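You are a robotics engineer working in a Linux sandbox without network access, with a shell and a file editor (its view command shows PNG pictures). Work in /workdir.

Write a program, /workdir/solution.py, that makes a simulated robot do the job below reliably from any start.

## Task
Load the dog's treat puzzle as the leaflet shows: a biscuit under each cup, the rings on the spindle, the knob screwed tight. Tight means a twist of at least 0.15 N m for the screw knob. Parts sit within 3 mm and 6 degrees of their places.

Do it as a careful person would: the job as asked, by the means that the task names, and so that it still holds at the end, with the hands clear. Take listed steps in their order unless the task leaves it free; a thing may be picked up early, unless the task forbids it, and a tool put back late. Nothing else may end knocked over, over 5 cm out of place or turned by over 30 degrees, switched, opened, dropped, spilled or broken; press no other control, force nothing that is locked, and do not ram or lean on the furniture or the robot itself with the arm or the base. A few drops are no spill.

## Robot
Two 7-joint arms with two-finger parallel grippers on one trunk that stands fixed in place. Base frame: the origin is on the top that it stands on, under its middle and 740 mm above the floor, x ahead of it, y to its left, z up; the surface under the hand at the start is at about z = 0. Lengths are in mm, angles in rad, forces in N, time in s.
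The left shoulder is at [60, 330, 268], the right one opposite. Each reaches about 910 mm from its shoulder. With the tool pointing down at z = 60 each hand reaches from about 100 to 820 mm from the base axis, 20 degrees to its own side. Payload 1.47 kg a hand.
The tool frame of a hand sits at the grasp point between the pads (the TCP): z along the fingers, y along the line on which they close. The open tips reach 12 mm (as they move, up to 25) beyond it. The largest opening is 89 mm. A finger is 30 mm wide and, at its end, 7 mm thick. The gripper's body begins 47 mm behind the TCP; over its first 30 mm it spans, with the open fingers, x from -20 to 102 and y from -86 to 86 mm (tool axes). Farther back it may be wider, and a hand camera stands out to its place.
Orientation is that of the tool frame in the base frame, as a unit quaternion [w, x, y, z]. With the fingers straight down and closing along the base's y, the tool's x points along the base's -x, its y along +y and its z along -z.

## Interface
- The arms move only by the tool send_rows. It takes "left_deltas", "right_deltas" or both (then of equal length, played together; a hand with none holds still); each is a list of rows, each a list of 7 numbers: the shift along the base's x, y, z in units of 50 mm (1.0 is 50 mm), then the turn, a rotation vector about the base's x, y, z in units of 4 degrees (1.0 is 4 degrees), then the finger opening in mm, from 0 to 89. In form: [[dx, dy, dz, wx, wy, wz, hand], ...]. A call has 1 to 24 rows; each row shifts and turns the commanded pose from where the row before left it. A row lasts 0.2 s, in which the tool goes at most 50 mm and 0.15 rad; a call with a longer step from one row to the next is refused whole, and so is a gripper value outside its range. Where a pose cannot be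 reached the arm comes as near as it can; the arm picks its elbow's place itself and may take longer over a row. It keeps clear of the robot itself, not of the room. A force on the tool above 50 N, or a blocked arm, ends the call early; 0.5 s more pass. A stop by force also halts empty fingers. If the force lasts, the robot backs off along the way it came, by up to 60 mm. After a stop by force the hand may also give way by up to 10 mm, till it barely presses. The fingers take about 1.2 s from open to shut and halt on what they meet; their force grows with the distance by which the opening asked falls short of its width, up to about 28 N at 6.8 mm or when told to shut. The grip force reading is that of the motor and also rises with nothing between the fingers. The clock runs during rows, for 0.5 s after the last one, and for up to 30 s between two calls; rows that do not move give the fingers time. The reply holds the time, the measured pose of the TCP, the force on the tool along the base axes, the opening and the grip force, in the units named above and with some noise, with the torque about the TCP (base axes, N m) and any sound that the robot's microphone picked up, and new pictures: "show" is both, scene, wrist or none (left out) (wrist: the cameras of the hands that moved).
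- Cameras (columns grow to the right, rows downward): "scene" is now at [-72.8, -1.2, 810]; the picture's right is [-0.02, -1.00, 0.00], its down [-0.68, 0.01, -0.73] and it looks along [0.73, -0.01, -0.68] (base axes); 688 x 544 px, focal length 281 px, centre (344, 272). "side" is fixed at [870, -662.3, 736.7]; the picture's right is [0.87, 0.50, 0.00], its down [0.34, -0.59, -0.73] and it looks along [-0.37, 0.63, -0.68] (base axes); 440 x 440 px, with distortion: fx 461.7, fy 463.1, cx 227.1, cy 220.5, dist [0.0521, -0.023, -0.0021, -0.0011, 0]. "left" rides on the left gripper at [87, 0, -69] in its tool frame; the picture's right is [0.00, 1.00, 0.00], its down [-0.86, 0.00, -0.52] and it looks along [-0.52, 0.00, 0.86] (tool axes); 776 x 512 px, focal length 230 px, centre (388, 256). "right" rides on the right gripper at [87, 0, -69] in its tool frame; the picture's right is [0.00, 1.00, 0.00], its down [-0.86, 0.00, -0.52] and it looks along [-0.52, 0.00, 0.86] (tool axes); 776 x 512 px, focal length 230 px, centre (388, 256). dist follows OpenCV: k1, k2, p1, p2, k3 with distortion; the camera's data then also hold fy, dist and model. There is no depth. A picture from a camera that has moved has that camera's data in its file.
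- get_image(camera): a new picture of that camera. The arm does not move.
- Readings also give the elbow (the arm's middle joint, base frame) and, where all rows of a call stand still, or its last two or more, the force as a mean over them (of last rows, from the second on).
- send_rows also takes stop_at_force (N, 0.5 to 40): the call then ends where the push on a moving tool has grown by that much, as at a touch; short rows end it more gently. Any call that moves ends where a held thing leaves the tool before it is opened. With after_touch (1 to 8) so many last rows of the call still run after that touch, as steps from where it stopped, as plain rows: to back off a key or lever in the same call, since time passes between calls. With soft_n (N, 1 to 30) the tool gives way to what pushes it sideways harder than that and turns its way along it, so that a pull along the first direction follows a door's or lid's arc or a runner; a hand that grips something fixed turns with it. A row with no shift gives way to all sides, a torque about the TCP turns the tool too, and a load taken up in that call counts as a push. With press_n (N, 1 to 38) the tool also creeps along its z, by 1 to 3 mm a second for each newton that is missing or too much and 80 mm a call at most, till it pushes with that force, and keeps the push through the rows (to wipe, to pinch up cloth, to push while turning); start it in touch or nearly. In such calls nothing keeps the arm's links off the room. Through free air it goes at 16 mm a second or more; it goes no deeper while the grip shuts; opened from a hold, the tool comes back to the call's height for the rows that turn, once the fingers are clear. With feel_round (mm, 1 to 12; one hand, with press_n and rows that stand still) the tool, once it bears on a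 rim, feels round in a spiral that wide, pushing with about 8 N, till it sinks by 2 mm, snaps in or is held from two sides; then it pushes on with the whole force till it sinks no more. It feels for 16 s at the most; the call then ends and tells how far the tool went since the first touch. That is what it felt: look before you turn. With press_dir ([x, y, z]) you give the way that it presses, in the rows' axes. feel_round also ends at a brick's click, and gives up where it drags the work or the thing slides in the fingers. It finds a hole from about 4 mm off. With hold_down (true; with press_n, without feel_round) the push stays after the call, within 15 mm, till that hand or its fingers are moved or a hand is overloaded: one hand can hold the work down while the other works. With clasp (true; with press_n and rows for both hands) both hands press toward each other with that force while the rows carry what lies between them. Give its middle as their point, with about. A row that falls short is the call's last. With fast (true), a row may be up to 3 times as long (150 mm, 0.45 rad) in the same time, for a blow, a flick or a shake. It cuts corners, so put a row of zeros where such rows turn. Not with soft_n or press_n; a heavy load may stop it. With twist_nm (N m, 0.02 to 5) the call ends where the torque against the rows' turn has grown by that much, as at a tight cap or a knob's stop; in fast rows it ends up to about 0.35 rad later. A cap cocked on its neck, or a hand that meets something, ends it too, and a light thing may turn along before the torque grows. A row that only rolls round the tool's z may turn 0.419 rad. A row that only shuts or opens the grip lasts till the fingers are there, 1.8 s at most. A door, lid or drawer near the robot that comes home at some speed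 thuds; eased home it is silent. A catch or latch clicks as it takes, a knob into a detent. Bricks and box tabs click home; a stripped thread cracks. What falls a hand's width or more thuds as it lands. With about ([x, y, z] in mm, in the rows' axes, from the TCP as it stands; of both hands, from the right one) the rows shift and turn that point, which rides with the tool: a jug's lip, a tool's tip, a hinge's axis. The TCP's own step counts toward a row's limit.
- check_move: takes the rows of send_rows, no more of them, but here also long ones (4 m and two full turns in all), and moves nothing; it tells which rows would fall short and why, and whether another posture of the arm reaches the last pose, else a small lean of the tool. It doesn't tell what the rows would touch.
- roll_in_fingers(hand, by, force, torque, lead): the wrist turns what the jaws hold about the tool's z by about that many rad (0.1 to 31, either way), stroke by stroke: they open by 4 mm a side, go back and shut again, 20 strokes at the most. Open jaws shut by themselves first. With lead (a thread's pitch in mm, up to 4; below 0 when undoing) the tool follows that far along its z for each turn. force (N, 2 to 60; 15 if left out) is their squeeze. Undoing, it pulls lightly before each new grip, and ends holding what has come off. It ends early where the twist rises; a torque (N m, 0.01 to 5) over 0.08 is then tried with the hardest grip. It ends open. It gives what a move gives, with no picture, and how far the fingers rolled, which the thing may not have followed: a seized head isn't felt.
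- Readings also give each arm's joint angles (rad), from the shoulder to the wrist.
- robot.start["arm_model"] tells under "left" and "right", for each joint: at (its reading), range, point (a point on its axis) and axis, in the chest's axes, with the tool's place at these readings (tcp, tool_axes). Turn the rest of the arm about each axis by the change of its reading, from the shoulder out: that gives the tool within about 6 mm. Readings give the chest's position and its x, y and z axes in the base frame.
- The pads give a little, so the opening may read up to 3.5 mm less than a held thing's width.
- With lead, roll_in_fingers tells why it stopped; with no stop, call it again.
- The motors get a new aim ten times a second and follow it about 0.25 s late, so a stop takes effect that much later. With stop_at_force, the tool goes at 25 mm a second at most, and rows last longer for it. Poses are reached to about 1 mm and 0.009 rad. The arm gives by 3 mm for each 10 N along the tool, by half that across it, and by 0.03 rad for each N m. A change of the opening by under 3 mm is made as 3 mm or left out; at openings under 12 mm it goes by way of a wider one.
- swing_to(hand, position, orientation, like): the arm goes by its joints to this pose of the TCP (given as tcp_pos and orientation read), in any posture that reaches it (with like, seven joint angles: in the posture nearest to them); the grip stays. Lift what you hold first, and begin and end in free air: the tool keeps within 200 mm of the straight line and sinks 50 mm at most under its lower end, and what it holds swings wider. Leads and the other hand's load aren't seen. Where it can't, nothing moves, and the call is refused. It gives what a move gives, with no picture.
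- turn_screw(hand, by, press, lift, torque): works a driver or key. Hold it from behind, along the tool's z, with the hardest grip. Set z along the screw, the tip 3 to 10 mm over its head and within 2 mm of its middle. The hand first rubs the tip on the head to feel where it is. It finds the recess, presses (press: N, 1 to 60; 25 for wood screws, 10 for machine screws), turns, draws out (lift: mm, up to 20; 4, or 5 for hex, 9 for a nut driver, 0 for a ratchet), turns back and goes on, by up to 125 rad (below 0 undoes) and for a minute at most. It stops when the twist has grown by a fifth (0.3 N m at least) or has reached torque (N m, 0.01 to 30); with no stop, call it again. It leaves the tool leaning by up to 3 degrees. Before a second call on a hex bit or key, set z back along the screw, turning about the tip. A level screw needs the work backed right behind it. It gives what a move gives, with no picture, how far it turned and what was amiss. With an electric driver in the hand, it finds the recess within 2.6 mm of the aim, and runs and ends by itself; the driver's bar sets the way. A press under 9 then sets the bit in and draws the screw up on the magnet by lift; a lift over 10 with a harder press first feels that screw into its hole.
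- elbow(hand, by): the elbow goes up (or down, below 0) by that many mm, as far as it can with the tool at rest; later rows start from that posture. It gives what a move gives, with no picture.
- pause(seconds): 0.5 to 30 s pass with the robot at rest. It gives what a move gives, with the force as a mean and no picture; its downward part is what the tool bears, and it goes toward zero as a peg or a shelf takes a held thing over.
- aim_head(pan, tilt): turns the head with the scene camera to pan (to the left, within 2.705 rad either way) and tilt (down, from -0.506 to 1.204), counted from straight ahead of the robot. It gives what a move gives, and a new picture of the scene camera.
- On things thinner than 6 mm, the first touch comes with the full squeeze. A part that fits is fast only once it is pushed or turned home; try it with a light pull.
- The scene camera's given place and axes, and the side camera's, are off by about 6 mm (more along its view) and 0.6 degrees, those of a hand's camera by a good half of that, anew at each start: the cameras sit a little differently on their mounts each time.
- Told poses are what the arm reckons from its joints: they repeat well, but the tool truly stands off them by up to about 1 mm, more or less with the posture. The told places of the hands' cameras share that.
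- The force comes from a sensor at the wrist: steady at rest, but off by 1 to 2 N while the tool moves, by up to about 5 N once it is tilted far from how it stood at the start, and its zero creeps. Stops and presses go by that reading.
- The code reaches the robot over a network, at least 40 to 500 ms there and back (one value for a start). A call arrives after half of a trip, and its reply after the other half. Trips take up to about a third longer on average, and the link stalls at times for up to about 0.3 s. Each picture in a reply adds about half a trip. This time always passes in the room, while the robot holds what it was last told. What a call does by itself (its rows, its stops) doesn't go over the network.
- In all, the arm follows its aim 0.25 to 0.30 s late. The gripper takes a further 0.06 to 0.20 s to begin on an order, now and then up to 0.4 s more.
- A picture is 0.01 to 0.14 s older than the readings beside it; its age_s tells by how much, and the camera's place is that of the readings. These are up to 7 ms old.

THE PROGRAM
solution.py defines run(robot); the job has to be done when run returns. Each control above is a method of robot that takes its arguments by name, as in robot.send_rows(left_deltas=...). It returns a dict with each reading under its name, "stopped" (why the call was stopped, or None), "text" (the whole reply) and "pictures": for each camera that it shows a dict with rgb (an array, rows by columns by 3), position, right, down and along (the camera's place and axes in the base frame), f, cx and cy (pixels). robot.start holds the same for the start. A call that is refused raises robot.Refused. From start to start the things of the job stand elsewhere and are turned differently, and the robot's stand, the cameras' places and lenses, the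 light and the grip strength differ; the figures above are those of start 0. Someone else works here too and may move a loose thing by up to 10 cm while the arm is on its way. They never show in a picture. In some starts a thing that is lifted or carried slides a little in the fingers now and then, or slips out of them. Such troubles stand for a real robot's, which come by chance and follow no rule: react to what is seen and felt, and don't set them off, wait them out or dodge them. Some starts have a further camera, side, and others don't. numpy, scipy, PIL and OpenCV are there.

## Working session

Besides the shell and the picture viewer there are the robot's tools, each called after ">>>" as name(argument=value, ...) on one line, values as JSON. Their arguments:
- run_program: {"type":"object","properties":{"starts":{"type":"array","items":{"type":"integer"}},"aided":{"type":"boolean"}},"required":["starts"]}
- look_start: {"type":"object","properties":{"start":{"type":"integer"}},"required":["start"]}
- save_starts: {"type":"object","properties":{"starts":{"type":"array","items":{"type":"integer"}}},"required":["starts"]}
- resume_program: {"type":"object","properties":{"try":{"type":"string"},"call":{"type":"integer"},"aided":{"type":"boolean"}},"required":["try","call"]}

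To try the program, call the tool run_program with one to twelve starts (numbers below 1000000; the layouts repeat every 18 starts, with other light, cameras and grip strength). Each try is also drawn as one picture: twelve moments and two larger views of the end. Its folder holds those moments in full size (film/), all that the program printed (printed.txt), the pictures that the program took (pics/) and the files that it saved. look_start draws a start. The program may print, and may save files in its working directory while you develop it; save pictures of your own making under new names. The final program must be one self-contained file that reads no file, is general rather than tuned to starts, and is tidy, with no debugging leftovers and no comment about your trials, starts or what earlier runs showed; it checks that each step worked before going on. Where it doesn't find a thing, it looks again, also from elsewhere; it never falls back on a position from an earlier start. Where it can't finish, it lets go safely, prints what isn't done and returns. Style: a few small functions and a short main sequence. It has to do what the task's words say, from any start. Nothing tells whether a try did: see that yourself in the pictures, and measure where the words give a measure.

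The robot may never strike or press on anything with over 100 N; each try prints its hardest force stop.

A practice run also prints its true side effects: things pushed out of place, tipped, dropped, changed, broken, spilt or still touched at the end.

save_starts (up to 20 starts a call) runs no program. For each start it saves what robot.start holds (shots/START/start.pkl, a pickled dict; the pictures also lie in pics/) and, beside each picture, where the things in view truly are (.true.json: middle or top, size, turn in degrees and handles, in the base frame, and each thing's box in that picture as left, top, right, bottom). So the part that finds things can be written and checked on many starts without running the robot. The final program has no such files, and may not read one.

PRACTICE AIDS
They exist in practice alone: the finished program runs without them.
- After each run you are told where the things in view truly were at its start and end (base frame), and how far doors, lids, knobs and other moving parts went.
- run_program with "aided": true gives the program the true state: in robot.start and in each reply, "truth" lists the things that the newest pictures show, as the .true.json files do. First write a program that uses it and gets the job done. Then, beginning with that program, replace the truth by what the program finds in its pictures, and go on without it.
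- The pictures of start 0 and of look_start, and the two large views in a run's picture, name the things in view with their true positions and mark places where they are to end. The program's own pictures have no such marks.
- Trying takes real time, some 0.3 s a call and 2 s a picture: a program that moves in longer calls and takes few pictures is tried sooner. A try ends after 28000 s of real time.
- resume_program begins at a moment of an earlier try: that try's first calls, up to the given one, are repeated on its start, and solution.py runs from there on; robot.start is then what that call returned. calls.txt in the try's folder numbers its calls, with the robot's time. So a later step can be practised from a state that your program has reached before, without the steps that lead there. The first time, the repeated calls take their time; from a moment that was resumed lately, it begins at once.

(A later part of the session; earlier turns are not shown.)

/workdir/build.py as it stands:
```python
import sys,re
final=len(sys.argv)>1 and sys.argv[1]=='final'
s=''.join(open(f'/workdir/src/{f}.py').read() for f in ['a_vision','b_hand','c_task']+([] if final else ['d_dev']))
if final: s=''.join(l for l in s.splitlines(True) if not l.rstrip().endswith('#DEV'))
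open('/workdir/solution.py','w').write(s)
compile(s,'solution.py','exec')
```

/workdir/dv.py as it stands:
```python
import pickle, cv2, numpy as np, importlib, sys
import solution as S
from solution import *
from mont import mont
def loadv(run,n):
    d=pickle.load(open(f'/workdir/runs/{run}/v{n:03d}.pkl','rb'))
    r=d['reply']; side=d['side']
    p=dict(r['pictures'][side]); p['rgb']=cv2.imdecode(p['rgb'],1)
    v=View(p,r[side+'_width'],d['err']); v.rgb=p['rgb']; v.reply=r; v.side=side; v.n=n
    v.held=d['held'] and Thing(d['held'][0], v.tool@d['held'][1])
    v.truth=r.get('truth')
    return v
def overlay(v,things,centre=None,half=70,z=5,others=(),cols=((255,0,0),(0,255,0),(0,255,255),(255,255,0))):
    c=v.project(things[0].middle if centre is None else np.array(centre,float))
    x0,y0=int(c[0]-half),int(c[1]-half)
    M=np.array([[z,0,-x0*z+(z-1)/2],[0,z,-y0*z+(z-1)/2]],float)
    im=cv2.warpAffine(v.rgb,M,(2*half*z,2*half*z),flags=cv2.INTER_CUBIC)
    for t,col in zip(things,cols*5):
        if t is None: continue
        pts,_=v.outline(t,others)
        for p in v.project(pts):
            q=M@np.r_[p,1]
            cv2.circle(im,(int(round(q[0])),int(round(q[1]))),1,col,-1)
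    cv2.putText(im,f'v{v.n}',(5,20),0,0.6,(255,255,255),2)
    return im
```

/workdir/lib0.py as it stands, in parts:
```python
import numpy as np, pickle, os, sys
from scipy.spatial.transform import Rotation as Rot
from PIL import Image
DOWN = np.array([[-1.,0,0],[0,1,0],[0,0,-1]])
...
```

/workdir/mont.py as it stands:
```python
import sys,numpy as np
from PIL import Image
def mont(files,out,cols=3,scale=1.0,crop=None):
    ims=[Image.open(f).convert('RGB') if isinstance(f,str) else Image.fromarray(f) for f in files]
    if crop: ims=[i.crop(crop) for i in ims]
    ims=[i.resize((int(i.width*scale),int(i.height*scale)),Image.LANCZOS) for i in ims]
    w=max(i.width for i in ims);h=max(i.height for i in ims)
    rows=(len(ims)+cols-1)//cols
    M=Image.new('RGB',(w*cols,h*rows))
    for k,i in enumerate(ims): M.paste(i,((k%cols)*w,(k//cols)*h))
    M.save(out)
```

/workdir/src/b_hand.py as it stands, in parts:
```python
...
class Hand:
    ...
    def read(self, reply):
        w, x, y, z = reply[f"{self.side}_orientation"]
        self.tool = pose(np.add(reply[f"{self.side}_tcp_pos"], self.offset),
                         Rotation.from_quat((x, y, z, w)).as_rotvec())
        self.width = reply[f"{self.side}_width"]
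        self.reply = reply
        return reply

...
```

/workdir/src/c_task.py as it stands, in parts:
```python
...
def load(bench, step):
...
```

>>> resume_program(try="007_start3", call=30)

```text
start 3: the program ran to its end; ended at 200 s after 63 calls; force stops 0; side effects: none; picture: runs/008_start3/film.png
truly, at the start (base frame, mm): puzzle board middle [480.0, -24.0, 46.0], turned -160.0 degrees; marrow biscuit middle [472.0, -426.0, 14.0], turned 74.0 degrees; red puzzle cup middle [432.0, 157.0, 28.0], turned -169.0 degrees; marrow biscuit middle [486.0, -378.0, 14.0], turned 74.0 degrees; yellow puzzle cup middle [437.0, 241.0, 28.0], turned 106.0 degrees; marrow biscuit middle [501.0, -330.0, 14.0], turned 74.0 degrees; green puzzle cup middle [442.0, 306.0, 28.0], turned 71.0 degrees; marrow biscuit middle [515.0, -282.0, 14.0], turned 74.0 degrees; blue puzzle cup middle [444.0, 370.0, 28.0], turned 111.0 degrees; ring biscuit middle [413.0, -372.0, 10.0], turned 74.0 degrees; chew ring middle [519.0, 160.0, 10.0], turned 131.0 degrees; ring biscuit middle [436.0, -295.0, 10.0], turned 74.0 degrees; chew ring middle [515.0, 263.0, 10.0], turned 86.0 degrees; screw knob middle [521.0, 349.0, 18.0], turned 86.0 degrees; treat tray middle [455.0, -343.0, 7.0], turned 74.0 degrees; leaflet middle [192.0, -65.0, 133.0], turned 91.0 degrees
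truly, at the end (base frame, mm): puzzle board middle [480.0, -24.0, 46.0], turned -160.0 degrees; marrow biscuit middle [472.0, -426.0, 14.0], turned 74.0 degrees; red puzzle cup middle [432.0, 157.0, 28.0], turned -169.0 degrees; marrow biscuit middle [486.0, -378.0, 14.0], turned 73.0 degrees; yellow puzzle cup middle [437.0, 241.0, 28.0], turned 106.0 degrees; marrow biscuit middle [501.0, -330.0, 14.0], turned 74.0 degrees; green puzzle cup middle [442.0, 306.0, 28.0], turned 71.0 degrees; marrow biscuit middle [515.0, -282.0, 14.0], turned 74.0 degrees; blue puzzle cup middle [444.0, 370.0, 28.0], turned 111.0 degrees; ring biscuit middle [413.0, -372.0, 10.0], turned 74.0 degrees; chew ring middle [519.0, 160.0, 10.0], turned 131.0 degrees; ring biscuit middle [436.0, -295.0, 10.0], turned 74.0 degrees; chew ring middle [515.0, 263.0, 10.0], turned 86.0 degrees; screw knob middle [521.0, 349.0, 18.0], turned 86.0 degrees; treat tray middle [455.0, -343.0, 7.0], turned 74.0 degrees; parts tray middle [479.0, 271.0, 7.0], turned 86.0 degrees
[486.1, -376.9, 39.0] 34.3
23 (23.1, 0.1) (23.1, 0.1) (23.1, 0.1)
22 (22.4, 0.1) (22.4, 0.0) (22.4, 0.0)
21 (21.1, 0.1) (21.1, 0.0) (21.1, 0.0)
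20.5 (20.5, 0.0) (20.5, 0.0) (20.5, 0.3)
20 (20.5, 0.1) (20.5, 0.0) (20.5, 0.0)
19.7 (19.6, 1.2) (19.6, 1.1) (19.6, 1.3)
19.4 (20.0, 0.4) (20.0, 0.0) (20.0, 0.0)
19 (19.6, 2.2) (19.6, 2.2) (19.6, 2.4)
18.5 (19.6, 2.5) (19.6, 2.6) (19.6, 2.9)
18 (19.6, 4.5) (19.6, 4.7) (19.6, 4.9)
17 (19.6, 6.0) (19.6, 6.2) (19.6, 5.1)
20.5 (20.0, 0.1) (20.0, 0.0) (20.0, 0.1)
20 (20.0, 0.1) (20.0, 0.0) (20.0, 0.0)
19.5 (19.6, 1.0) (19.6, 1.3) (19.6, 1.1)
small 20.5 20.9 0.2 []
small 20 20.9 0.2 []
small 19.5 20.9 0.0 []
small 19 20.9 0.1 []
```

```bash
cd /workdir && cat > slides.py <<'EOF'
import re,glob,sys,numpy as np
for f in sorted(glob.glob(f'/workdir/runs/{sys.argv[1]}*/printed.txt')):
    first=None
    for l in open(f):
        if l.startswith('STEP'): kind=' '.join(l.split()[1:3]); first=None; shown=0; ins=0
        if 'insert gap' in l or 'stop stopped' in l: ins=1
        if l.startswith('  grip'): ins=0
        m=re.search(r'held (v\d+).*TRUE \[(.*)\] tilt (\d+)',l)
        if m:
            t=np.array(m[2].split(),float); tilt=int(m[3])
            if first is None: first=(t,tilt)
            elif (np.abs(t-first[0]).max()>2 or abs(tilt-first[1])>2) and not shown and not ins:
                shown=1; print(f.split('/')[3],kind,first,l.strip())
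EOF
python3 slides.py 007; grep -h "insert gap" runs/007*/printed.txt | awk '{print $3}' | sort -n | awk '{printf "%s ",$1}'; echo; grep -B1 -A1 "not where it was" runs/007*/printed.txt | grep pre | cut -c1-130
cat > solution.py <<'EOF'
def run(robot):
    def o(w, n=1):
        r = robot.send_rows(right_deltas=[[0,0,0,0,0,0,w]]*n)
        return r
    for w in (17,16.5,16,15.5,15,14.5,14,13.5,13,12.5,12,19.5,19,18):
        o(27)
        r = o(w); a=(r['right_width'], r['right_grasp_force'])
        r = robot.pause(seconds=1); b=(r['right_width'], r['right_grasp_force'])
        r = robot.pause(seconds=20); c=(r['right_width'], r['right_grasp_force'])
        print(w, a, b, c, r['text'].split('head pan')[1].split('\n')[1:])
    o(34)
EOF
```

```text
007_start8 marrow biscuit (array([-1.42, -0.06,  0.07]), 0) held v28 [0.00 -0.15 0.34] [-0.05 -0.07 0.00] like 0.29 w 17.60 TRUE [-0.92 -0.42 2.41] tilt 0
007_start9 chew ring (array([-2.27, -2.8 , -0.9 ]), 0) held v77 [0.00 -0.03 0.75] [-0.05 0.74 0.01] like 0.46 w 48.50 TRUE [-1.24 -2.78 1.20] tilt 8
-2.10 -1.13 -1.12 -1.04 -0.96 -0.92 -0.92 -0.88 -0.81 -0.81 -0.79 -0.79 -0.77 -0.62 -0.55 -0.51 -0.48 -0.45 -0.42 -0.37 -0.34 -0.24 -0.23 -0.23 -0.22 -0.19 -0.16 -0.08 -0.06 -0.05 -0.04 -0.04 -0.01 0.00 0.02 0.02 0.02 0.03 0.05 0.07 0.07 0.09 0.13 0.13 0.15 0.16 0.17 0.17 0.18 0.21 0.22 0.26 0.28 0.29 0.30 0.30 0.34 0.35 0.35 0.37 0.40 0.43 0.49 0.51 0.51 0.53 0.54 0.55 0.58 0.59 0.60 0.62 0.63 0.68 0.68 0.69 0.72 0.83 0.83 0.84 0.84 0.85 0.87 0.91 0.91 0.92 0.93 0.99 1.00 1.25 1.33 1.38 1.62 2.21 2.43 2.58 2.62 2.70 2.71 2.89 3.08 3.10 4.14 4.22 9.34 10.16 10.42 10.73 11.21 14.19 19.39 19.67 19.84 20.25 20.74 20.85 26.09 40.94 40.94 41.30 49.46 50.01 50.08 62.24 63.95 65.37 
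runs/007_start1/printed.txt-  pre v12 [488.48 -418.65 3.61] [0.11 -0.01 0.70] like 0.00
runs/007_start10/printed.txt-  pre v55 [450.62 369.79 3.78] [0.06 0.05 0.60] like 0.00
runs/007_start3/printed.txt-  pre v18 [472.20 -426.75 4.61] [0.19 -0.08 1.36] like 0.00
runs/007_start5/printed.txt-  pre v12 [588.61 -399.25 3.29] [0.05 -0.02 0.43] like 0.00
runs/007_start6/printed.txt-  pre v18 [532.40 -293.12 3.10] [0.03 0.00 0.26] like 0.00
runs/007_start7/printed.txt-  pre v16 [627.32 -325.49 3.61] [0.13 0.02 1.17] like 0.00
runs/007_start7/printed.txt-  pre v18 [447.20 -120.04 23.79] [0.07 0.04 0.63] like 0.24
runs/007_start7/printed.txt-  pre v22 [446.67 -119.77 23.73] [0.06 0.04 0.67] like 0.22
runs/007_start8/printed.txt-  pre v51 [405.66 -124.90 21.03] [-0.08 -0.06 -0.14] like 0.28
```

>>> resume_program(try="007_start3", call=30)

```text
start 3: the program ran to its end; ended at 439 s after 57 calls; force stops 0; side effects: none; picture: runs/009_start3/film.png
truly, at the start (base frame, mm): puzzle board middle [480.0, -24.0, 46.0], turned -160.0 degrees; marrow biscuit middle [472.0, -426.0, 14.0], turned 74.0 degrees; red puzzle cup middle [432.0, 157.0, 28.0], turned -169.0 degrees; marrow biscuit middle [486.0, -378.0, 14.0], turned 74.0 degrees; yellow puzzle cup middle [437.0, 241.0, 28.0], turned 106.0 degrees; marrow biscuit middle [501.0, -330.0, 14.0], turned 74.0 degrees; green puzzle cup middle [442.0, 306.0, 28.0], turned 71.0 degrees; marrow biscuit middle [515.0, -282.0, 14.0], turned 74.0 degrees; blue puzzle cup middle [444.0, 370.0, 28.0], turned 111.0 degrees; ring biscuit middle [413.0, -372.0, 10.0], turned 74.0 degrees; chew ring middle [519.0, 160.0, 10.0], turned 131.0 degrees; ring biscuit middle [436.0, -295.0, 10.0], turned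 74.0 degrees; chew ring middle [515.0, 263.0, 10.0], turned 86.0 degrees; screw knob middle [521.0, 349.0, 18.0], turned 86.0 degrees; treat tray middle [455.0, -343.0, 7.0], turned 74.0 degrees; leaflet middle [192.0, -65.0, 133.0], turned 91.0 degrees
truly, at the end (base frame, mm): puzzle board middle [480.0, -24.0, 46.0], turned -160.0 degrees; marrow biscuit middle [472.0, -426.0, 14.0], turned 74.0 degrees; red puzzle cup middle [432.0, 157.0, 28.0], turned -169.0 degrees; marrow biscuit middle [486.0, -378.0, 14.0], turned 73.0 degrees; yellow puzzle cup middle [437.0, 241.0, 28.0], turned 106.0 degrees; marrow biscuit middle [501.0, -330.0, 14.0], turned 74.0 degrees; green puzzle cup middle [442.0, 306.0, 28.0], turned 71.0 degrees; marrow biscuit middle [515.0, -282.0, 14.0], turned 74.0 degrees; blue puzzle cup middle [444.0, 370.0, 28.0], turned 111.0 degrees; ring biscuit middle [413.0, -372.0, 10.0], turned 74.0 degrees; chew ring middle [519.0, 160.0, 10.0], turned 131.0 degrees; ring biscuit middle [436.0, -296.0, 10.0], turned 74.0 degrees; chew ring middle [515.0, 263.0, 10.0], turned 86.0 degrees; screw knob middle [521.0, 349.0, 18.0], turned 86.0 degrees; treat tray middle [455.0, -343.0, 7.0], turned 74.0 degrees; parts tray middle [479.0, 271.0, 7.0], turned 86.0 degrees
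17 (19.6, 5.8) (19.6, 5.4) (19.6, 5.3) []
16.5 (19.6, 7.7) (19.6, 7.6) (19.6, 7.4) []
16 (19.6, 8.1) (19.6, 8.8) (19.6, 8.1) []
15.5 (19.6, 10.7) (19.6, 11.3) (19.6, 11.2) []
15 (19.6, 12.8) (19.6, 13.2) (19.6, 13.9) []
14.5 (19.6, 12.7) (19.6, 13.4) (19.6, 13.7) []
14 (19.1, 16.2) (19.1, 15.9) (19.1, 16.4) []
13.5 (19.1, 16.5) (19.1, 16.2) (19.1, 16.3) []
13 (19.1, 16.6) (19.1, 15.6) (19.1, 15.4) []
12.5 (19.1, 16.4) (19.1, 16.2) (19.1, 16.3) []
12 (18.5, 16.2) (18.5, 15.5) (18.5, 16.1) []
19.5 (19.6, 0.1) (19.6, 0.1) (19.6, 0.1) []
19 (19.1, 0.4) (19.1, 0.5) (19.1, 0.1) []
18 (18.7, 1.9) (18.7, 1.5) (18.7, 2.3) []
```

```bash
cd /workdir && python3 build.py && python3 - <<'EOF'
from dv import *
ims=[loadv(r,n).rgb for r,n in (('007_start7',10),('007_start12',10),('007_start4',5),('007_start9',5),('007_start11',5),('007_start8',10))]
mont(ims,'view/a.png',2)
EOF
```

```text
(no output)
```

View /workdir/view/a.png

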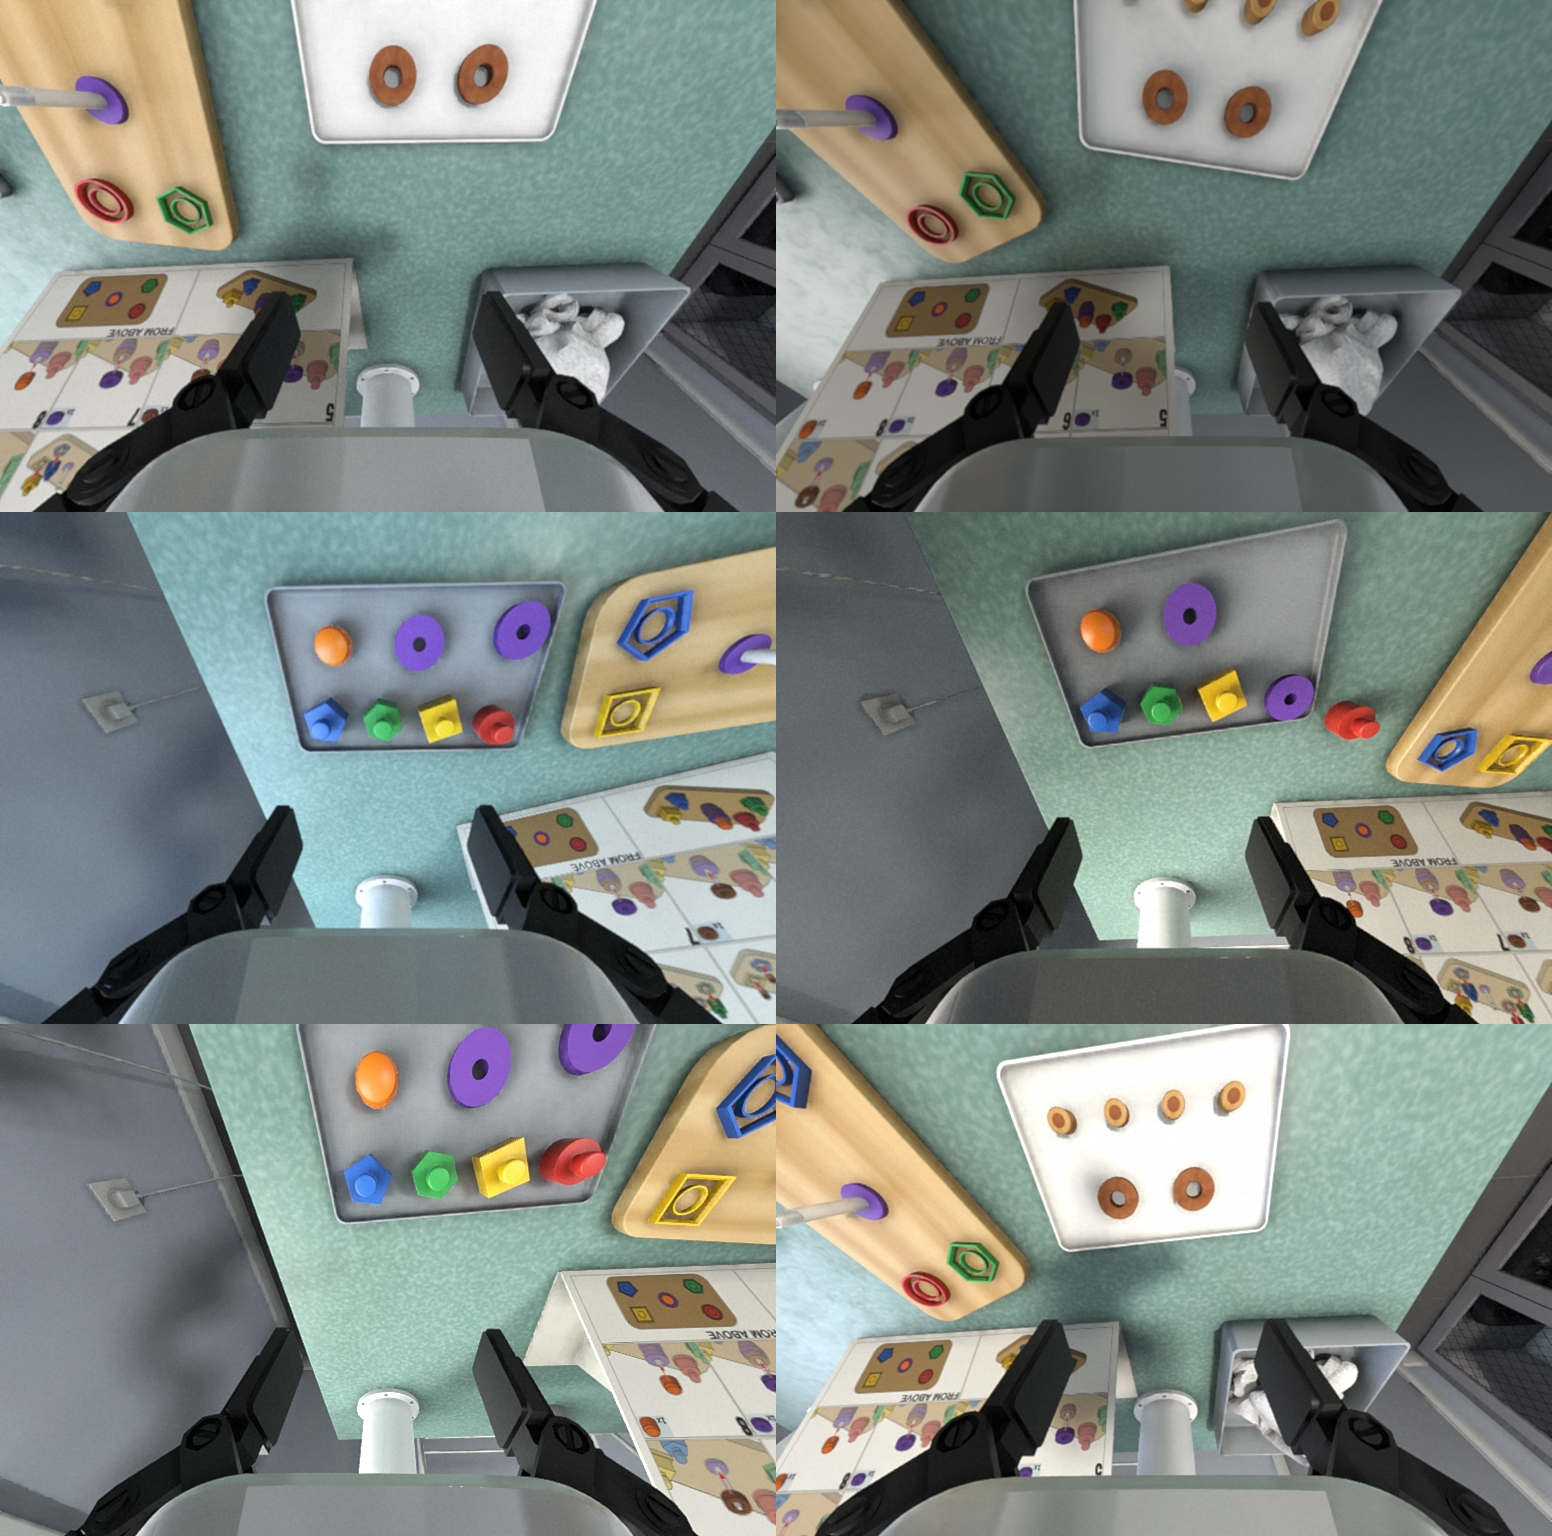

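```bash
cd /workdir && python3 - <<'EOF'
import json,glob,numpy as np
for s in range(18):
    T={}
    for f in glob.glob(f'shots/{s}/pics/*.true.json')+glob.glob(f'shots/{s+18}/pics/*.true.json'):
        d=json.load(open(f))
        d=d if isinstance(d,list) else d.get('things',d)
        for t in d:
            c=t.get('centre') or t.get('middle'); T[(t['name'],round(c[0]/5),round(c[1]/5))]=t
    L=list(T.values())
    tr=[t for t in L if t['name']=='parts tray']; tt=[t for t in L if t['name']=='treat tray']
    if s==0: print(tr,tt,[t for t in L if t['name']=='leaflet'])
    if not tr: print(s,'no tray'); continue
    tr=tr[0]; a=np.radians(tr['yaw']); R=np.array([[np.cos(a),np.sin(a)],[-np.sin(a),np.cos(a)]])
    out=[]
    for t in L:
        if t['name']=='chew ring' or t['name'].startswith('red'):
            p=R@(np.array(t['centre'][:2])-tr['centre'][:2]); r=25 if 'chew' in t['name'] else 20
            if abs(p[0])>60: out.append(f"{t['name'][:4]} gaps to outer {140-abs(p[0])-r:.0f},{85-abs(p[1])-r:.0f} z{t['centre'][2]:.0f} tilt{t.get('tilt')}")
    print(s,tr['centre'],tr['yaw'],tr['size'],tt and (tt[0]['centre'],tt[0]['yaw'],tt[0]['size']),out)
EOF
grep -E "STEP chew|pre v|plan" runs/007_start9/printed.txt | tail -7 | cut -c1-100
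```

```text
[] [{'name': 'treat tray', 'centre': [500.0, -356.0, 7.0], 'size': [240.0, 170.0, 14.0], 'yaw': 107.0, 'tilt': 0, 'foot_top_z': [0.0, 14.0], 'box': [71, 180, 235, 286]}] [{'name': 'leaflet', 'centre': [219.0, -17.0, 133.0], 'size': [420.0, 193.0, 265.0], 'yaw': 89.0, 'tilt': 0, 'foot_top_z': [0.0, 265.0], 'box': [0, 0, 521, 136]}]
0 no tray
1 no tray
2 [490.0, 272.0, 7.0] 90.0 [280.0, 170.0, 14.0] ([454.0, -356.0, 7.0], 92.0, [240.0, 170.0, 14.0]) ['red  gaps to outer 22,25 z28 tilt0', 'chew gaps to outer 27,24 z10 tilt0']
3 [479.0, 271.0, 7.0] 86.0 [280.0, 170.0, 14.0] ([455.0, -343.0, 7.0], 74.0, [240.0, 170.0, 14.0]) ['red  gaps to outer 3,26 z28 tilt0', 'chew gaps to outer 7,12 z10 tilt0']
4 [476.0, 272.0, 7.0] 87.0 [280.0, 170.0, 14.0] ([510.0, -355.0, 7.0], 90.0, [240.0, 170.0, 14.0]) ['red  gaps to outer 24,17 z28 tilt0', 'chew gaps to outer 8,14 z10 tilt0']
5 no tray
6 [540.0, 272.0, 7.0] 90.0 [280.0, 170.0, 14.0] ([528.0, -379.0, 7.0], 116.0, [240.0, 170.0, 14.0]) ['red  gaps to outer 22,25 z28 tilt0', 'chew gaps to outer 27,24 z10 tilt0']
7 [554.0, 224.0, 7.0] 88.0 [280.0, 170.0, 14.0] [] ['red  gaps to outer 23,25 z28 tilt0', 'chew gaps to outer 27,24 z10 tilt0', 'red  gaps to outer 22,25 z28 tilt0']
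8 [523.0, 273.0, 7.0] 88.0 [280.0, 170.0, 14.0] ([505.0, -339.0, 7.0], 93.0, [240.0, 170.0, 14.0]) ['red  gaps to outer 23,25 z28 tilt0', 'chew gaps to outer 27,24 z10 tilt0']
9 no tray
10 [490.0, 272.0, 7.0] 90.0 [280.0, 170.0, 14.0] ([471.0, -355.0, 7.0], 91.0, [240.0, 170.0, 14.0]) ['red  gaps to outer 22,25 z28 tilt0', 'chew gaps to outer 27,24 z10 tilt0']
11 [538.0, 226.0, 7.0] 91.0 [280.0, 170.0, 14.0] ([540.0, -410.0, 7.0], 94.0, [240.0, 170.0, 14.0]) ['red  gaps to outer 22,26 z28 tilt0', 'chew gaps to outer 18,8 z10 tilt0']
12 [550.0, 223.0, 7.0] 91.0 [280.0, 170.0, 14.0] [] ['red  gaps to outer 23,24 z28 tilt0', 'chew gaps to outer 27,25 z10 tilt0']
13 [490.0, 272.0, 7.0] 90.0 [280.0, 170.0, 14.0] ([521.0, -334.0, 7.0], 87.0, [240.0, 170.0, 14.0]) ['red  gaps to outer -66,-12 z24 tilt0', 'chew gaps to outer 27,24 z10 tilt0']
14 [540.0, 222.0, 7.0] 90.0 [280.0, 170.0, 14.0] ([530.0, -405.0, 7.0], 109.0, [240.0, 170.0, 14.0]) ['red  gaps to outer 22,25 z28 tilt0', 'chew gaps to outer 27,24 z10 tilt0']
15 no tray
16 [490.0, 272.0, 7.0] 90.0 [280.0, 170.0, 14.0] ([533.0, -356.0, 7.0], 93.0, [240.0, 170.0, 14.0]) ['red  gaps to outer 22,25 z28 tilt0', 'chew gaps to outer 27,24 z10 tilt0']
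17 [540.0, 222.0, 7.0] 90.0 [280.0, 170.0, 14.0] ([559.0, -381.0, 7.0], 68.0, [240.0, 170.0, 14.0]) ['red  gaps to outer -52,14 z24 tilt0', 'chew gaps to outer 27,24 z10 tilt0']
STEP chew ring (0 0 38.50) 0 t 340.20 370.20
  plan 0.07 left [190.00 0.00] gap 19.95
  pre v67 [540.64 272.09 2.65] [0.02 -0.14 0.19] like 0.83
STEP chew ring (0 0 38.50) 1 t 411.30 373.50
  plan 0.53 left [100.00 0.00] gap 50.00
  pre v75 [454.93 160.77 2.91] [-0.04 -0.00 -0.12] like 0.75
STEP chew ring (0 0 38.50) 2 t 473.40 373.50
```

```bash
cd /workdir && awk '/STEP chew ring \(0 0 38.50\) 0/,/TROUBLE/' runs/007_start9/printed.txt | cut -c1-135 | grep -v board | head -24; grep -E "calibrated" runs/007*/printed.txt | cut -d: -f2- | cut -c1-120; grep -B7 -E "insert gap (2\.[2-9]|4\.|26)" runs/007_start{0,3,4,5,6,9,10,11,12}/printed.txt | grep -E "held|insert" | cut -c6-150
```

```text
STEP chew ring (0 0 38.50) 0 t 340.20 370.20
   cand v66 chew ring [540.61 272.23 2.46] 0.84
  plan 0.07 left [190.00 0.00] gap 19.95
  pre v67 [540.64 272.09 2.65] [0.02 -0.14 0.19] like 0.83
  grip 46.40 [-0.30 0.00 24.43] (0.20 -0.30 1.10)
   held v68 [-0.01 -0.13 0.07] [-0.04 0.95 0.01] like 0.54 w 46.40 TRUE [-0.46 -1.77 -0.72] tilt 0
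   held v69 [-0.01 -0.20 -0.07] [-0.02 0.83 0.01] like 0.55 w 46.40 TRUE [-1.33 -1.27 -1.20] tilt 0
   off [-0.45 0.04 -12.23] [0.34 0.20 0.00]
   held v70 [-0.01 -0.18 -0.46] [-0.01 0.16 0.00] like 0.54 w 46.40 TRUE [-1.38 -1.45 -0.60] tilt 0
   off [-0.28 0.31 0.10] [-0.15 -0.33 0.00]
   stop stopped in row 4 (left hand): the force on the tool changed by as much as was asked; the c [473.91 -94.62 112.79] (-0.10 -0.30 
  insert gap 49.46 [0.11 0.75 -49.46] (-0.10 -0.30 0.00) 48.80
   held v71 [-0.04 -0.02 -0.62] [-0.02 0.26 0.00] like 0.77 w 49.60 TRUE [-0.90 -0.95 -1.11] tilt 0
   off [-0.53 0.84 2.46] [-0.15 -0.32 -0.00]
   held v72 [-0.04 -0.02 -0.63] [-0.01 0.28 0.00] like 0.77 w 49.60 TRUE [-1.33 -1.72 -1.45] tilt 0
   off [-0.07 -0.37 0.18] [0.32 0.17 0.00]
   stop stopped in row 4 (left hand): the force on the tool changed by as much as was asked; the c [473.91 -93.02 113.59] (-0.20 0.40 1
  insert gap 50.01 [-0.05 -0.56 -50.01] (-0.20 0.40 1.20) 49.60
   held v73 [-0.04 -0.03 -0.64] [-0.01 0.33 0.00] like 0.76 w 49.60 TRUE [-1.57 -1.72 -1.27] tilt 0
   off [-0.12 -0.44 1.72] [0.34 0.17 -0.00]
   stop stopped in row 3 (left hand): the force on the tool changed by as much as was asked; the c [474.01 -93.02 113.39] (-0.10 0.20 0
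  insert gap 50.08 [-0.02 -0.78 -50.08] (-0.10 0.20 0.80) 49.60
TROUBLE the chew ring does not go in
calibrated [-0.26 0.27 0.16] [-0.01 -0.18 -0.09] board [493.46 -84.14] 173.05 rms [0.03 0.04 0.07 0.04]
calibrated [1.60 0.57 -4.41] [-0.08 -0.33 -0.21] board [492.81 -83.98] 173.12 rms [0.04 0.03 0.11 0.07]
calibrated [4.88 0.70 -3.41] [-0.59 -0.12 -0.07] board [483.89 -9.29] -165.09 rms [0.23 0.06 0.13 0.06]
calibrated [-3.42 -4.06 -3.87] [-0.06 -0.13 -0.07] board [483.28 -10.12] -165.04 rms [0.13 0.05 0.14 0.09]
calibrated [4.38 -1.32 -1.51] [-0.09 0.38 -0.13] board [424.70 -59.65] 95.21 rms [0.08 0.10 0.09 0.09]
calibrated [0.38 2.36 -8.94] [-0.09 0.01 -0.01] board [425.16 -60.19] 94.90 rms [0.17 0.09 0.07 0.09]
calibrated [-0.01 -2.15 -1.70] [-0.27 -0.08 -0.38] board [486.92 -106.45] 83.48 rms [0.13 0.09 0.15 0.14]
calibrated [0.40 0.20 1.34] [0.29 -0.18 -0.10] board [487.45 -106.25] 83.05 rms [0.07 0.11 0.04 0.13]
calibrated [-3.58 2.41 0.41] [-0.05 -0.10 -0.00] board [544.17 -83.68] 21.22 rms [0.12 0.09 0.21 0.13]
calibrated [0.88 -1.67 -4.36] [-0.04 0.08 0.02] board [542.71 -84.14] 21.13 rms [0.07 0.17 0.17 0.18]
calibrated [4.81 -1.56 -4.64] [-0.01 0.08 0.12] board [481.10 -24.82] -159.82 rms [0.19 0.05 0.08 0.10]
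calibrated [2.34 0.15 -5.43] [0.08 0.17 0.05] board [479.87 -25.07] -159.69 rms [0.08 0.08 0.09 0.13]
calibrated [0.16 3.74 -5.41] [0.21 0.49 -0.33] board [482.23 -56.02] 96.87 rms [0.69 1.12 0.31 0.20]
calibrated [4.79 -2.58 2.38] [0.15 -0.26 -0.25] board [482.12 -56.59] 96.04 rms [0.07 0.22 0.13 0.09]
calibrated [-4.50 0.50 4.93] [-0.34 -0.11 -0.14] board [495.73 -48.26] -157.89 rms [0.29 0.33 0.45 1.06]
calibrated [-1.42 1.20 -2.63] [0.17 0.00 0.04] board [494.52 -47.13] -158.28 rms [0.16 0.12 0.09 0.10]
calibrated [-0.84 0.50 -0.01] [-0.24 0.32 -0.54] board [477.45 -50.83] 97.25 rms [0.24 0.28 0.11 0.12]
calibrated [-2.42 0.04 4.17] [0.04 0.23 0.14] board [476.94 -50.29] 97.06 rms [0.18 0.12 0.15 0.17]
calibrated [3.43 3.37 -1.19] [0.32 -0.00 0.38] board [546.68 -96.53] -10.81 rms [0.06 0.15 0.13 0.03]
calibrated [0.97 3.77 0.28] [-0.12 0.02 0.02] board [548.12 -97.41] -10.39 rms [0.18 0.08 0.13 0.13]
calibrated [-2.68 0.16 -3.27] [-0.06 0.09 0.20] board [485.10 -44.96] 23.97 rms [0.20 0.06 0.11 0.07]
calibrated [0.00 3.03 6.35] [-0.00 0.06 0.17] board [484.07 -44.81] 24.07 rms [0.20 0.14 0.10 0.08]
calibrated [0.63 -3.35 -7.02] [0.00 -0.11 0.45] board [473.79 -93.05] 170.78 rms [0.22 0.17 0.10 0.25]
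calibrated [2.94 -2.30 4.85] [-0.11 0.05 -0.02] board [473.79 -93.29] 171.08 rms [0.09 0.12 0.13 0.14]
007_start5/printed.txt-   held v93 [-0.01 -0.09 0.10] [0.02 -0.83 0.00] like 0.62 w 46.80 TRUE [-2.07 0.12 -0.66] tilt 0
007_start5/printed.txt-   held v94 [-0.00 -0.02 0.07] [-0.00 -0.88 -0.00] like 0.61 w 46.80 TRUE [-2.03 0.10 -0.89] tilt 0
007_start5/printed.txt:  insert gap 26.09 [-0.72 -0.15 -26.09] (0.00 0.00 0.00) 46.80
007_start6/printed.txt-   held v61 [0.01 0.09 -1.03] [-0.24 -1.34 -0.84] like 0.72 w 19.60 
007_start6/printed.txt-   held v62 [0.01 0.09 -0.98] [-0.14 -1.15 -0.83] like 0.70 w 19.60 
007_start6/printed.txt:  insert gap 4.22 [-0.40 0.25 -4.22] (0.70 1.00 0.40) 19.60
007_start6/printed.txt-   held v63 [0.03 -0.03 0.05] [-0.03 -0.18 -0.61] like 0.68 w 19.60 
007_start6/printed.txt-   held v64 [0.03 -0.03 0.06] [-0.04 -0.23 -0.65] like 0.68 w 19.60 
007_start6/printed.txt:  insert gap 4.14 [-0.47 -0.25 -4.14] (1.00 0.20 -0.10) 19.60
007_start10/printed.txt-   held v61 [-0.03 -0.13 -0.16] [-0.16 -2.05 -0.17] like 0.62 w 19.60 
007_start10/printed.txt-   held v62 [-0.02 -0.12 -0.36] [-0.22 -2.32 -0.23] like 0.63 w 19.60 
007_start10/printed.txt:  insert gap 2.58 [0.22 0.66 -2.58] (0.30 0.40 0.50) 19.60
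007_start10/printed.txt-   held v63 [0.01 -0.35 1.70] [0.06 -0.32 -0.19] like 0.59 w 19.60 
007_start10/printed.txt-   held v64 [-0.02 -0.20 -0.43] [-0.20 -2.32 -0.33] like 0.64 w 19.60 
007_start10/printed.txt:  insert gap 2.21 [0.26 -0.19 -2.21] (0.50 0.40 0.30) 19.60
007_start12/printed.txt-   held v30 [-0.01 0.10 -0.06] [0.04 0.03 0.00] like 0.40 w 19.30 TRUE [-0.57 0.54 0.48] tilt 0
007_start12/printed.txt-   held v31 [0.00 0.25 1.34] [-0.00 -0.07 -0.00] like 0.40 w 19.30 TRUE [-0.42 -0.04 1.61] tilt 0
007_start12/printed.txt:  insert gap 2.43 [-1.10 -0.07 -2.43] (-0.30 0.10 0.50) 19.30
```

```bash
cd /workdir && grep -A9 -B3 "insert gap 26.09" runs/007_start5/printed.txt | cut -c1-170; grep -E "^calib" runs/007_start{4,5}/printed.txt | cut -d: -f2 | cut -c1-60| head -20; python3 - <<'EOF'
from dv import *
for n in (69,70,71):
    v=loadv('007_start9',n); print(n,v.reply['clock'],v.reply['left_tcp_pos'])
EOF
awk '$2>395 && $2<400' runs/007_start9/calls.txt
```

```text
   board v94 [495.95 -48.40 0.07] [0.11 0.11 0.12] like 0.86
   off [-0.36 -0.08 0.05] [0.03 0.01 0.00]
   stop stopped in row 4 (left hand): the force on the tool changed by as much as was asked; the c [496.77 -48.25 113.58] (0.00 0.00 0.00)
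  insert gap 26.09 [-0.72 -0.15 -26.09] (0.00 0.00 0.00) 46.80
   held v95 [-0.00 0.01 0.06] [0.04 -1.14 0.01] like 0.63 w 46.80 TRUE [-2.53 0.21 -0.91] tilt 0
   board v95 [496.04 -48.45 0.10] [0.11 0.11 0.01] like 0.86
   off [0.32 0.18 2.09] [0.03 0.02 0.00]
   held v96 [-0.00 -0.01 0.07] [0.03 -1.12 0.01] like 0.63 w 46.80 TRUE [-2.27 -0.00 -0.72] tilt 0
   board v96 [495.89 -48.20 0.10] [0.08 0.13 0.03] like 0.86
   off [-0.47 -0.61 -0.09] [0.06 0.01 0.00]
   held v97 [-0.00 -0.02 0.07] [0.04 -1.12 0.01] like 0.63 w 46.80 TRUE [-2.28 0.14 -0.93] tilt 1
   board v97 [495.97 -48.08 -0.05] [0.10 0.10 -0.02] like 0.86
   off [0.46 0.57 -0.02] [-0.45 0.01 -0.00]
calib v1 ([484.44 -55.41 -6.99] 0.66)
calib v2 ([484.00 -55.47 -4.81] 0.44)
calib v3 ([481.43 -53.83 -6.65] 0.70)
calib v4 ([480.42 -55.37 -6.43] 0.79)
calibrated [0.16 3.74 -5.41] [0.21 0.49 -0.33] board [482.23
calib v6 ([479.50 -59.37 3.38] 0.77)
calib v7 ([478.19 -55.40 3.74] 0.79)
calib v8 ([481.31 -53.09 3.45] 0.71)
calib v9 ([484.58 -53.44 3.45] 0.82)
calibrated [4.79 -2.58 2.38] [0.15 -0.26 -0.25] board [482.1
calib v1 ([489.11 -50.12 3.57] 0.78)
calib v2 ([494.63 -54.69 3.60] 0.83)
calib v3 ([501.18 -52.26 3.53] 0.78)
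calib v4 ([501.86 -47.95 2.06] 0.61)
calibrated [-4.50 0.50 4.93] [-0.34 -0.11 -0.14] board [495.
calib v6 ([496.09 -47.93 -2.39] 0.76)
calib v7 ([495.08 -48.78 -2.68] 0.81)
calib v8 ([493.24 -48.44 -2.72] 0.79)
calib v9 ([492.79 -46.96 -2.71] 0.81)
calibrated [-1.42 1.20 -2.63] [0.17 0.00 0.04] board [494.52
69 394.7 [473.1, -94.2, 132.8]
70 398.1 [473.0, -94.6, 120.4]
71 401.6 [473.3, -94.8, 117.8]
204 396.0 s send_rows
205 397.4 s send_rows
206 398.1 s send_rows
```

```bash
cd /workdir && cat > solution.py <<'EOF'
import numpy as np
def run(robot):
    W=46.0
    st={'r':robot.start}
    def pos(): return np.array(st['r']['left_tcp_pos'])
    def go(p,step=20,**k):
        d=np.array(p)-pos(); n=int(np.linalg.norm(d)/step)+1
        st['r']=robot.send_rows(left_deltas=[[*(d/n/50),0,0,0,W]]*n,**k); return st['r']
    st['r']=robot.send_rows(left_deltas=[[0,0,0,0,0,0,W]]*2)
    print(st['r']['left_width'],st['r']['left_grasp_force'])
    c=pos()[:2]; z0=pos()[2]
    def trial(name,off,**k):
        nonlocal c
        go([*pos()[:2],z0]); go([*(c+off),z0]); p0=pos()
        if name=='feel':
            go([*p0[:2],z0-20],4,stop_at_force=3)
            if pos()[2]>z0-15:
                st['r']=r=robot.send_rows(left_deltas=[[0,0,0,0,0,0,W]]*2,**k)
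                print('     ',r['stopped'],[l[:150] for l in r['text'].split('head pan')[1].split('\n')[1:]],np.round(pos()-p0,1))
        go([*pos()[:2],z0-20],4,**(k if name!='feel' else dict(stop_at_force=4)))
        r=st['r']; print(name,k,off,'moved',np.round(pos()-p0,1),r['left_contact_force'],r['left_width'],r['left_grasp_force'],r['left_orientation'],(r['stopped'] or '')[:30])
    for off in ((0,0),(0,-1.5),(1.5,0),(0,2),(-2,0)):
        trial('soft',np.array(off),soft_n=1.5,stop_at_force=8)
    for off in ((0,0),(0,-1.5),(1.5,0),(0,2),(-2,0)):
        trial('plain',np.array(off),stop_at_force=8)
    for off in ((0,-2),(2,0),(0,3)):
        trial('feel',np.array(off),press_n=5,feel_round=3)
    r=robot.get_image(camera='left'); print([(t['name'],t['centre'],t['tilt']) for t in r['truth'] if t['name'] in('chew ring','puzzle board')],pos())
EOF
```

```text
(no output)
```

>>> resume_program(try="007_start9", call=206, aided=true)

```text
start 9: the program ran to its end; ended at 446 s after 44 calls; force stops 0; side effects: none; picture: runs/010_start9/film.png
truly, at the start (base frame, mm): puzzle board middle [473.0, -93.0, 46.0], turned 171.0 degrees; marrow biscuit middle [532.0, -428.0, 14.0], turned 93.0 degrees; red puzzle cup middle [426.0, 89.0, 24.0], turned 172.0 degrees; marrow biscuit middle [529.0, -378.0, 14.0], turned 93.0 degrees; yellow puzzle cup middle [467.0, 241.0, 28.0], turned 114.0 degrees; marrow biscuit middle [526.0, -329.0, 14.0], turned 93.0 degrees; green puzzle cup middle [462.0, 306.0, 28.0], turned 79.0 degrees; marrow biscuit middle [523.0, -279.0, 14.0], turned 93.0 degrees; blue puzzle cup middle [455.0, 369.0, 28.0], turned 119.0 degrees; ring biscuit middle [458.0, -398.0, 10.0], turned 93.0 degrees; chew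 ring middle [456.0, 163.0, 10.0], turned 8.0 degrees; ring biscuit middle [453.0, -318.0, 10.0], turned 93.0 degrees; chew ring middle [541.0, 273.0, 10.0], turned 94.0 degrees; screw knob middle [535.0, 359.0, 18.0], turned 94.0 degrees; treat tray middle [487.0, -356.0, 7.0], turned 93.0 degrees; leaflet middle [197.0, -62.0, 133.0], turned 89.0 degrees
truly, at the end (base frame, mm): puzzle board middle [473.0, -93.0, 46.0], turned 171.0 degrees; marrow biscuit middle [369.0, -120.0, 31.0], turned -171.0 degrees; red puzzle cup middle [564.0, -150.0, 45.0], turned 133.0 degrees; marrow biscuit middle [383.0, -36.0, 31.0], turned 144.0 degrees; yellow puzzle cup middle [369.0, -118.0, 45.0], turned 81.0 degrees; marrow biscuit middle [577.0, -67.0, 31.0], turned 119.0 degrees; green puzzle cup middle [576.0, -67.0, 45.0], turned 51.0 degrees; marrow biscuit middle [564.0, -149.0, 31.0], turned 99.0 degrees; blue puzzle cup middle [382.0, -35.0, 45.0], turned 26.0 degrees; ring biscuit middle [458.0, -398.0, 10.0], turned 93.0 degrees; chew ring middle [456.0, 163.0, 10.0], turned 8.0 degrees; ring biscuit middle [474.0, -93.0, 33.0], turned 113.0 degrees; chew ring middle [474.0, -93.0, 45.0], turned 42.0 degrees; screw knob middle [535.0, 359.0, 18.0], turned 94.0 degrees; treat tray middle [487.0, -356.0, 7.0], turned 93.0 degrees; leaflet middle [197.0, -62.0, 133.0], turned 89.0 degrees
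45.6 0.0
soft {'soft_n': 1.5, 'stop_at_force': 8} [0 0] moved [ -0.1   0.1 -20. ] [0.2, -0.3, 0.4] 45.6 0.1 [0.0, 0.928, -0.373, -0.002] 
soft {'soft_n': 1.5, 'stop_at_force': 8} [ 0.  -1.5] moved [  0.3  -0.6 -19.8] [0.0, -0.2, 0.4] 45.6 0.1 [0.0, 0.927, -0.374, -0.002] 
soft {'soft_n': 1.5, 'stop_at_force': 8} [1.5 0. ] moved [  0.1   0.2 -20.7] [0.2, -0.2, 0.5] 45.6 0.1 [0.0, 0.927, -0.374, -0.002] 
soft {'soft_n': 1.5, 'stop_at_force': 8} [0 2] moved [ -0.4  -0.6 -20.5] [0.0, -0.3, 0.3] 45.6 0.1 [0.0, 0.927, -0.374, -0.002] 
soft {'soft_n': 1.5, 'stop_at_force': 8} [-2  0] moved [ -0.2   0.  -19.5] [0.0, -0.1, 0.2] 45.6 0.1 [0.0, 0.927, -0.374, -0.002] 
plain {'stop_at_force': 8} [0 0] moved [ -0.1   0.2 -19.5] [0.0, 0.0, 0.4] 45.6 0.0 [0.0, 0.927, -0.374, -0.002] 
plain {'stop_at_force': 8} [ 0.  -1.5] moved [ -0.6   0.  -19.7] [0.0, 0.0, 0.3] 45.6 0.1 [0.0, 0.927, -0.374, -0.002] 
plain {'stop_at_force': 8} [1.5 0. ] moved [ -0.2  -0.2 -21.2] [0.1, 0.0, 0.6] 45.6 0.0 [0.0, 0.927, -0.374, -0.002] 
plain {'stop_at_force': 8} [0 2] moved [  0.   -0.4 -21.1] [0.1, 0.0, 0.6] 45.6 0.2 [0.0, 0.927, -0.374, -0.002] 
plain {'stop_at_force': 8} [-2  0] moved [ -0.5   0.  -19.3] [0.3, -0.1, 0.7] 45.6 0.1 [0.0, 0.927, -0.374, -0.002] 
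feel {'press_n': 5, 'feel_round': 3} [ 0 -2] moved [  0.3  -0.6 -19.9] [0.1, -0.1, 0.7] 45.6 0.0 [0.0, 0.927, -0.374, -0.002] 
feel {'press_n': 5, 'feel_round': 3} [2 0] moved [ -0.1   0.  -20.7] [0.0, 0.1, 0.5] 45.6 0.1 [0.0, 0.927, -0.374, -0.002] 
feel {'press_n': 5, 'feel_round': 3} [0 3] moved [  0.    0.2 -19.8] [-0.1, -0.1, 0.8] 45.6 0.1 [0.0, 0.927, -0.374, -0.002] 
[('puzzle board', [473.0, -93.0, 46.0], 0), ('chew ring', [456.0, 163.0, 10.0], 0), ('chew ring', [474.0, -93.0, 45.0], 0)] [473.5 -90.9 100.5]
```

```bash
cd /workdir && cat runs/010_start9/printed.txt | cut -c1-260
```

```text
45.6 0.0
soft {'soft_n': 1.5, 'stop_at_force': 8} [0 0] moved [ -0.1   0.1 -20. ] [0.2, -0.3, 0.4] 45.6 0.1 [0.0, 0.928, -0.373, -0.002] 
soft {'soft_n': 1.5, 'stop_at_force': 8} [ 0.  -1.5] moved [  0.3  -0.6 -19.8] [0.0, -0.2, 0.4] 45.6 0.1 [0.0, 0.927, -0.374, -0.002] 
soft {'soft_n': 1.5, 'stop_at_force': 8} [1.5 0. ] moved [  0.1   0.2 -20.7] [0.2, -0.2, 0.5] 45.6 0.1 [0.0, 0.927, -0.374, -0.002] 
soft {'soft_n': 1.5, 'stop_at_force': 8} [0 2] moved [ -0.4  -0.6 -20.5] [0.0, -0.3, 0.3] 45.6 0.1 [0.0, 0.927, -0.374, -0.002] 
soft {'soft_n': 1.5, 'stop_at_force': 8} [-2  0] moved [ -0.2   0.  -19.5] [0.0, -0.1, 0.2] 45.6 0.1 [0.0, 0.927, -0.374, -0.002] 
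plain {'stop_at_force': 8} [0 0] moved [ -0.1   0.2 -19.5] [0.0, 0.0, 0.4] 45.6 0.0 [0.0, 0.927, -0.374, -0.002] 
plain {'stop_at_force': 8} [ 0.  -1.5] moved [ -0.6   0.  -19.7] [0.0, 0.0, 0.3] 45.6 0.1 [0.0, 0.927, -0.374, -0.002] 
plain {'stop_at_force': 8} [1.5 0. ] moved [ -0.2  -0.2 -21.2] [0.1, 0.0, 0.6] 45.6 0.0 [0.0, 0.927, -0.374, -0.002] 
plain {'stop_at_force': 8} [0 2] moved [  0.   -0.4 -21.1] [0.1, 0.0, 0.6] 45.6 0.2 [0.0, 0.927, -0.374, -0.002] 
plain {'stop_at_force': 8} [-2  0] moved [ -0.5   0.  -19.3] [0.3, -0.1, 0.7] 45.6 0.1 [0.0, 0.927, -0.374, -0.002] 
feel {'press_n': 5, 'feel_round': 3} [ 0 -2] moved [  0.3  -0.6 -19.9] [0.1, -0.1, 0.7] 45.6 0.0 [0.0, 0.927, -0.374, -0.002] 
feel {'press_n': 5, 'feel_round': 3} [2 0] moved [ -0.1   0.  -20.7] [0.0, 0.1, 0.5] 45.6 0.1 [0.0, 0.927, -0.374, -0.002] 
feel {'press_n': 5, 'feel_round': 3} [0 3] moved [  0.    0.2 -19.8] [-0.1, -0.1, 0.8] 45.6 0.1 [0.0, 0.927, -0.374, -0.002] 
[('puzzle board', [473.0, -93.0, 46.0], 0), ('chew ring', [456.0, 163.0, 10.0], 0), ('chew ring', [474.0, -93.0, 45.0], 0)] [473.5 -90.9 100.5]
```

```bash
cd /workdir && python3 - <<'EOF'
from dv import *
for n in (67,68):
    v=loadv('007_start9',n); print(n,v.reply['clock'],v.reply['left_tcp_pos'],v.reply['left_orientation'])
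EOF
awk '$2>380 && $2<395' runs/007_start9/calls.txt
python3 - <<'EOF'
s=open('/workdir/solution.py').read()
s=s.replace("W=46.0","W=46.0\n    from scipy.spatial.transform import Rotation as R")
s=s.replace("    c=pos()[:2]; z0=pos()[2]","""    go([*pos()[:2],135])
    q=st['r']['left_orientation']; d=(R.from_quat([0.928,-0.373,0,0])*R.from_quat([*q[1:],q[0]]).inv()).as_rotvec()
    st['r']=robot.send_rows(left_deltas=[[0,0,0,*(np.degrees(d)/4/12),W]]*12)
    go([473,-94.6,135],40); go([473,-94.6,120.4])
    print(st['r']['left_width'],st['r']['left_grasp_force'],pos())
    c=np.array([473.4,-94.2]); z0=pos()[2]""")
s=s.replace("st['r']['left_grasp_force'])\n","st['r']['left_grasp_force'])\n",1)
open('/workdir/solution.py','w').write(s)
EOF
```

```text
196 383.8 s send_rows
197 384.5 s send_rows
198 385.6 s send_rows
199 387.7 s send_rows
200 389.6 s send_rows
201 390.3 s send_rows
202 393.9 s send_rows
203 394.7 s send_rowsTraceback (most recent call last):
  File "<stdin>", line 3, in <module>
  File "/workdir/dv.py", line 9, in loadv
    v=View(p,r[side+'_width'],d['err']); v.rgb=p['rgb']; v.reply=r; v.side=side; v.n=n
      ^^^^
NameError: name 'View' is not defined
```

```bash
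cd /workdir && cat > build.py <<'EOF'
import sys
mode=sys.argv[1] if len(sys.argv)>1 else 'dev'
src=lambda names:''.join(open(f'/workdir/src/{f}.py').read() for f in names)
import glob,os
parts=sorted(os.path.basename(p)[:-3] for p in glob.glob('/workdir/src/*.py') if 'dev' not in p)
dev=src(parts+['z_dev'])
final=''.join(l for l in src(parts).splitlines(True) if not l.rstrip().endswith('#DEV'))
compile(dev,'dev','exec'); compile(final,'final','exec')
open('/workdir/devlib.py','w').write(dev)
if mode!='lib': open('/workdir/solution.py','w').write(final if mode=='final' else dev)
EOF
mv src/d_dev.py src/z_dev.py; python3 build.py lib; sed -i 's/import solution as S/import devlib as S/; s/from solution import/from devlib import/' dv.py
```

```text
Traceback (most recent call last):
  File "/workdir/build.py", line 8, in <module>
    compile(dev,'dev','exec'); compile(final,'final','exec')
                               ~~~~~~~^^^^^^^^^^^^^^^^^^^^^^
  File "final", line 832
    hand.let_go()
    ^^^^
IndentationError: expected an indented block after 'if' statement on line 831
```

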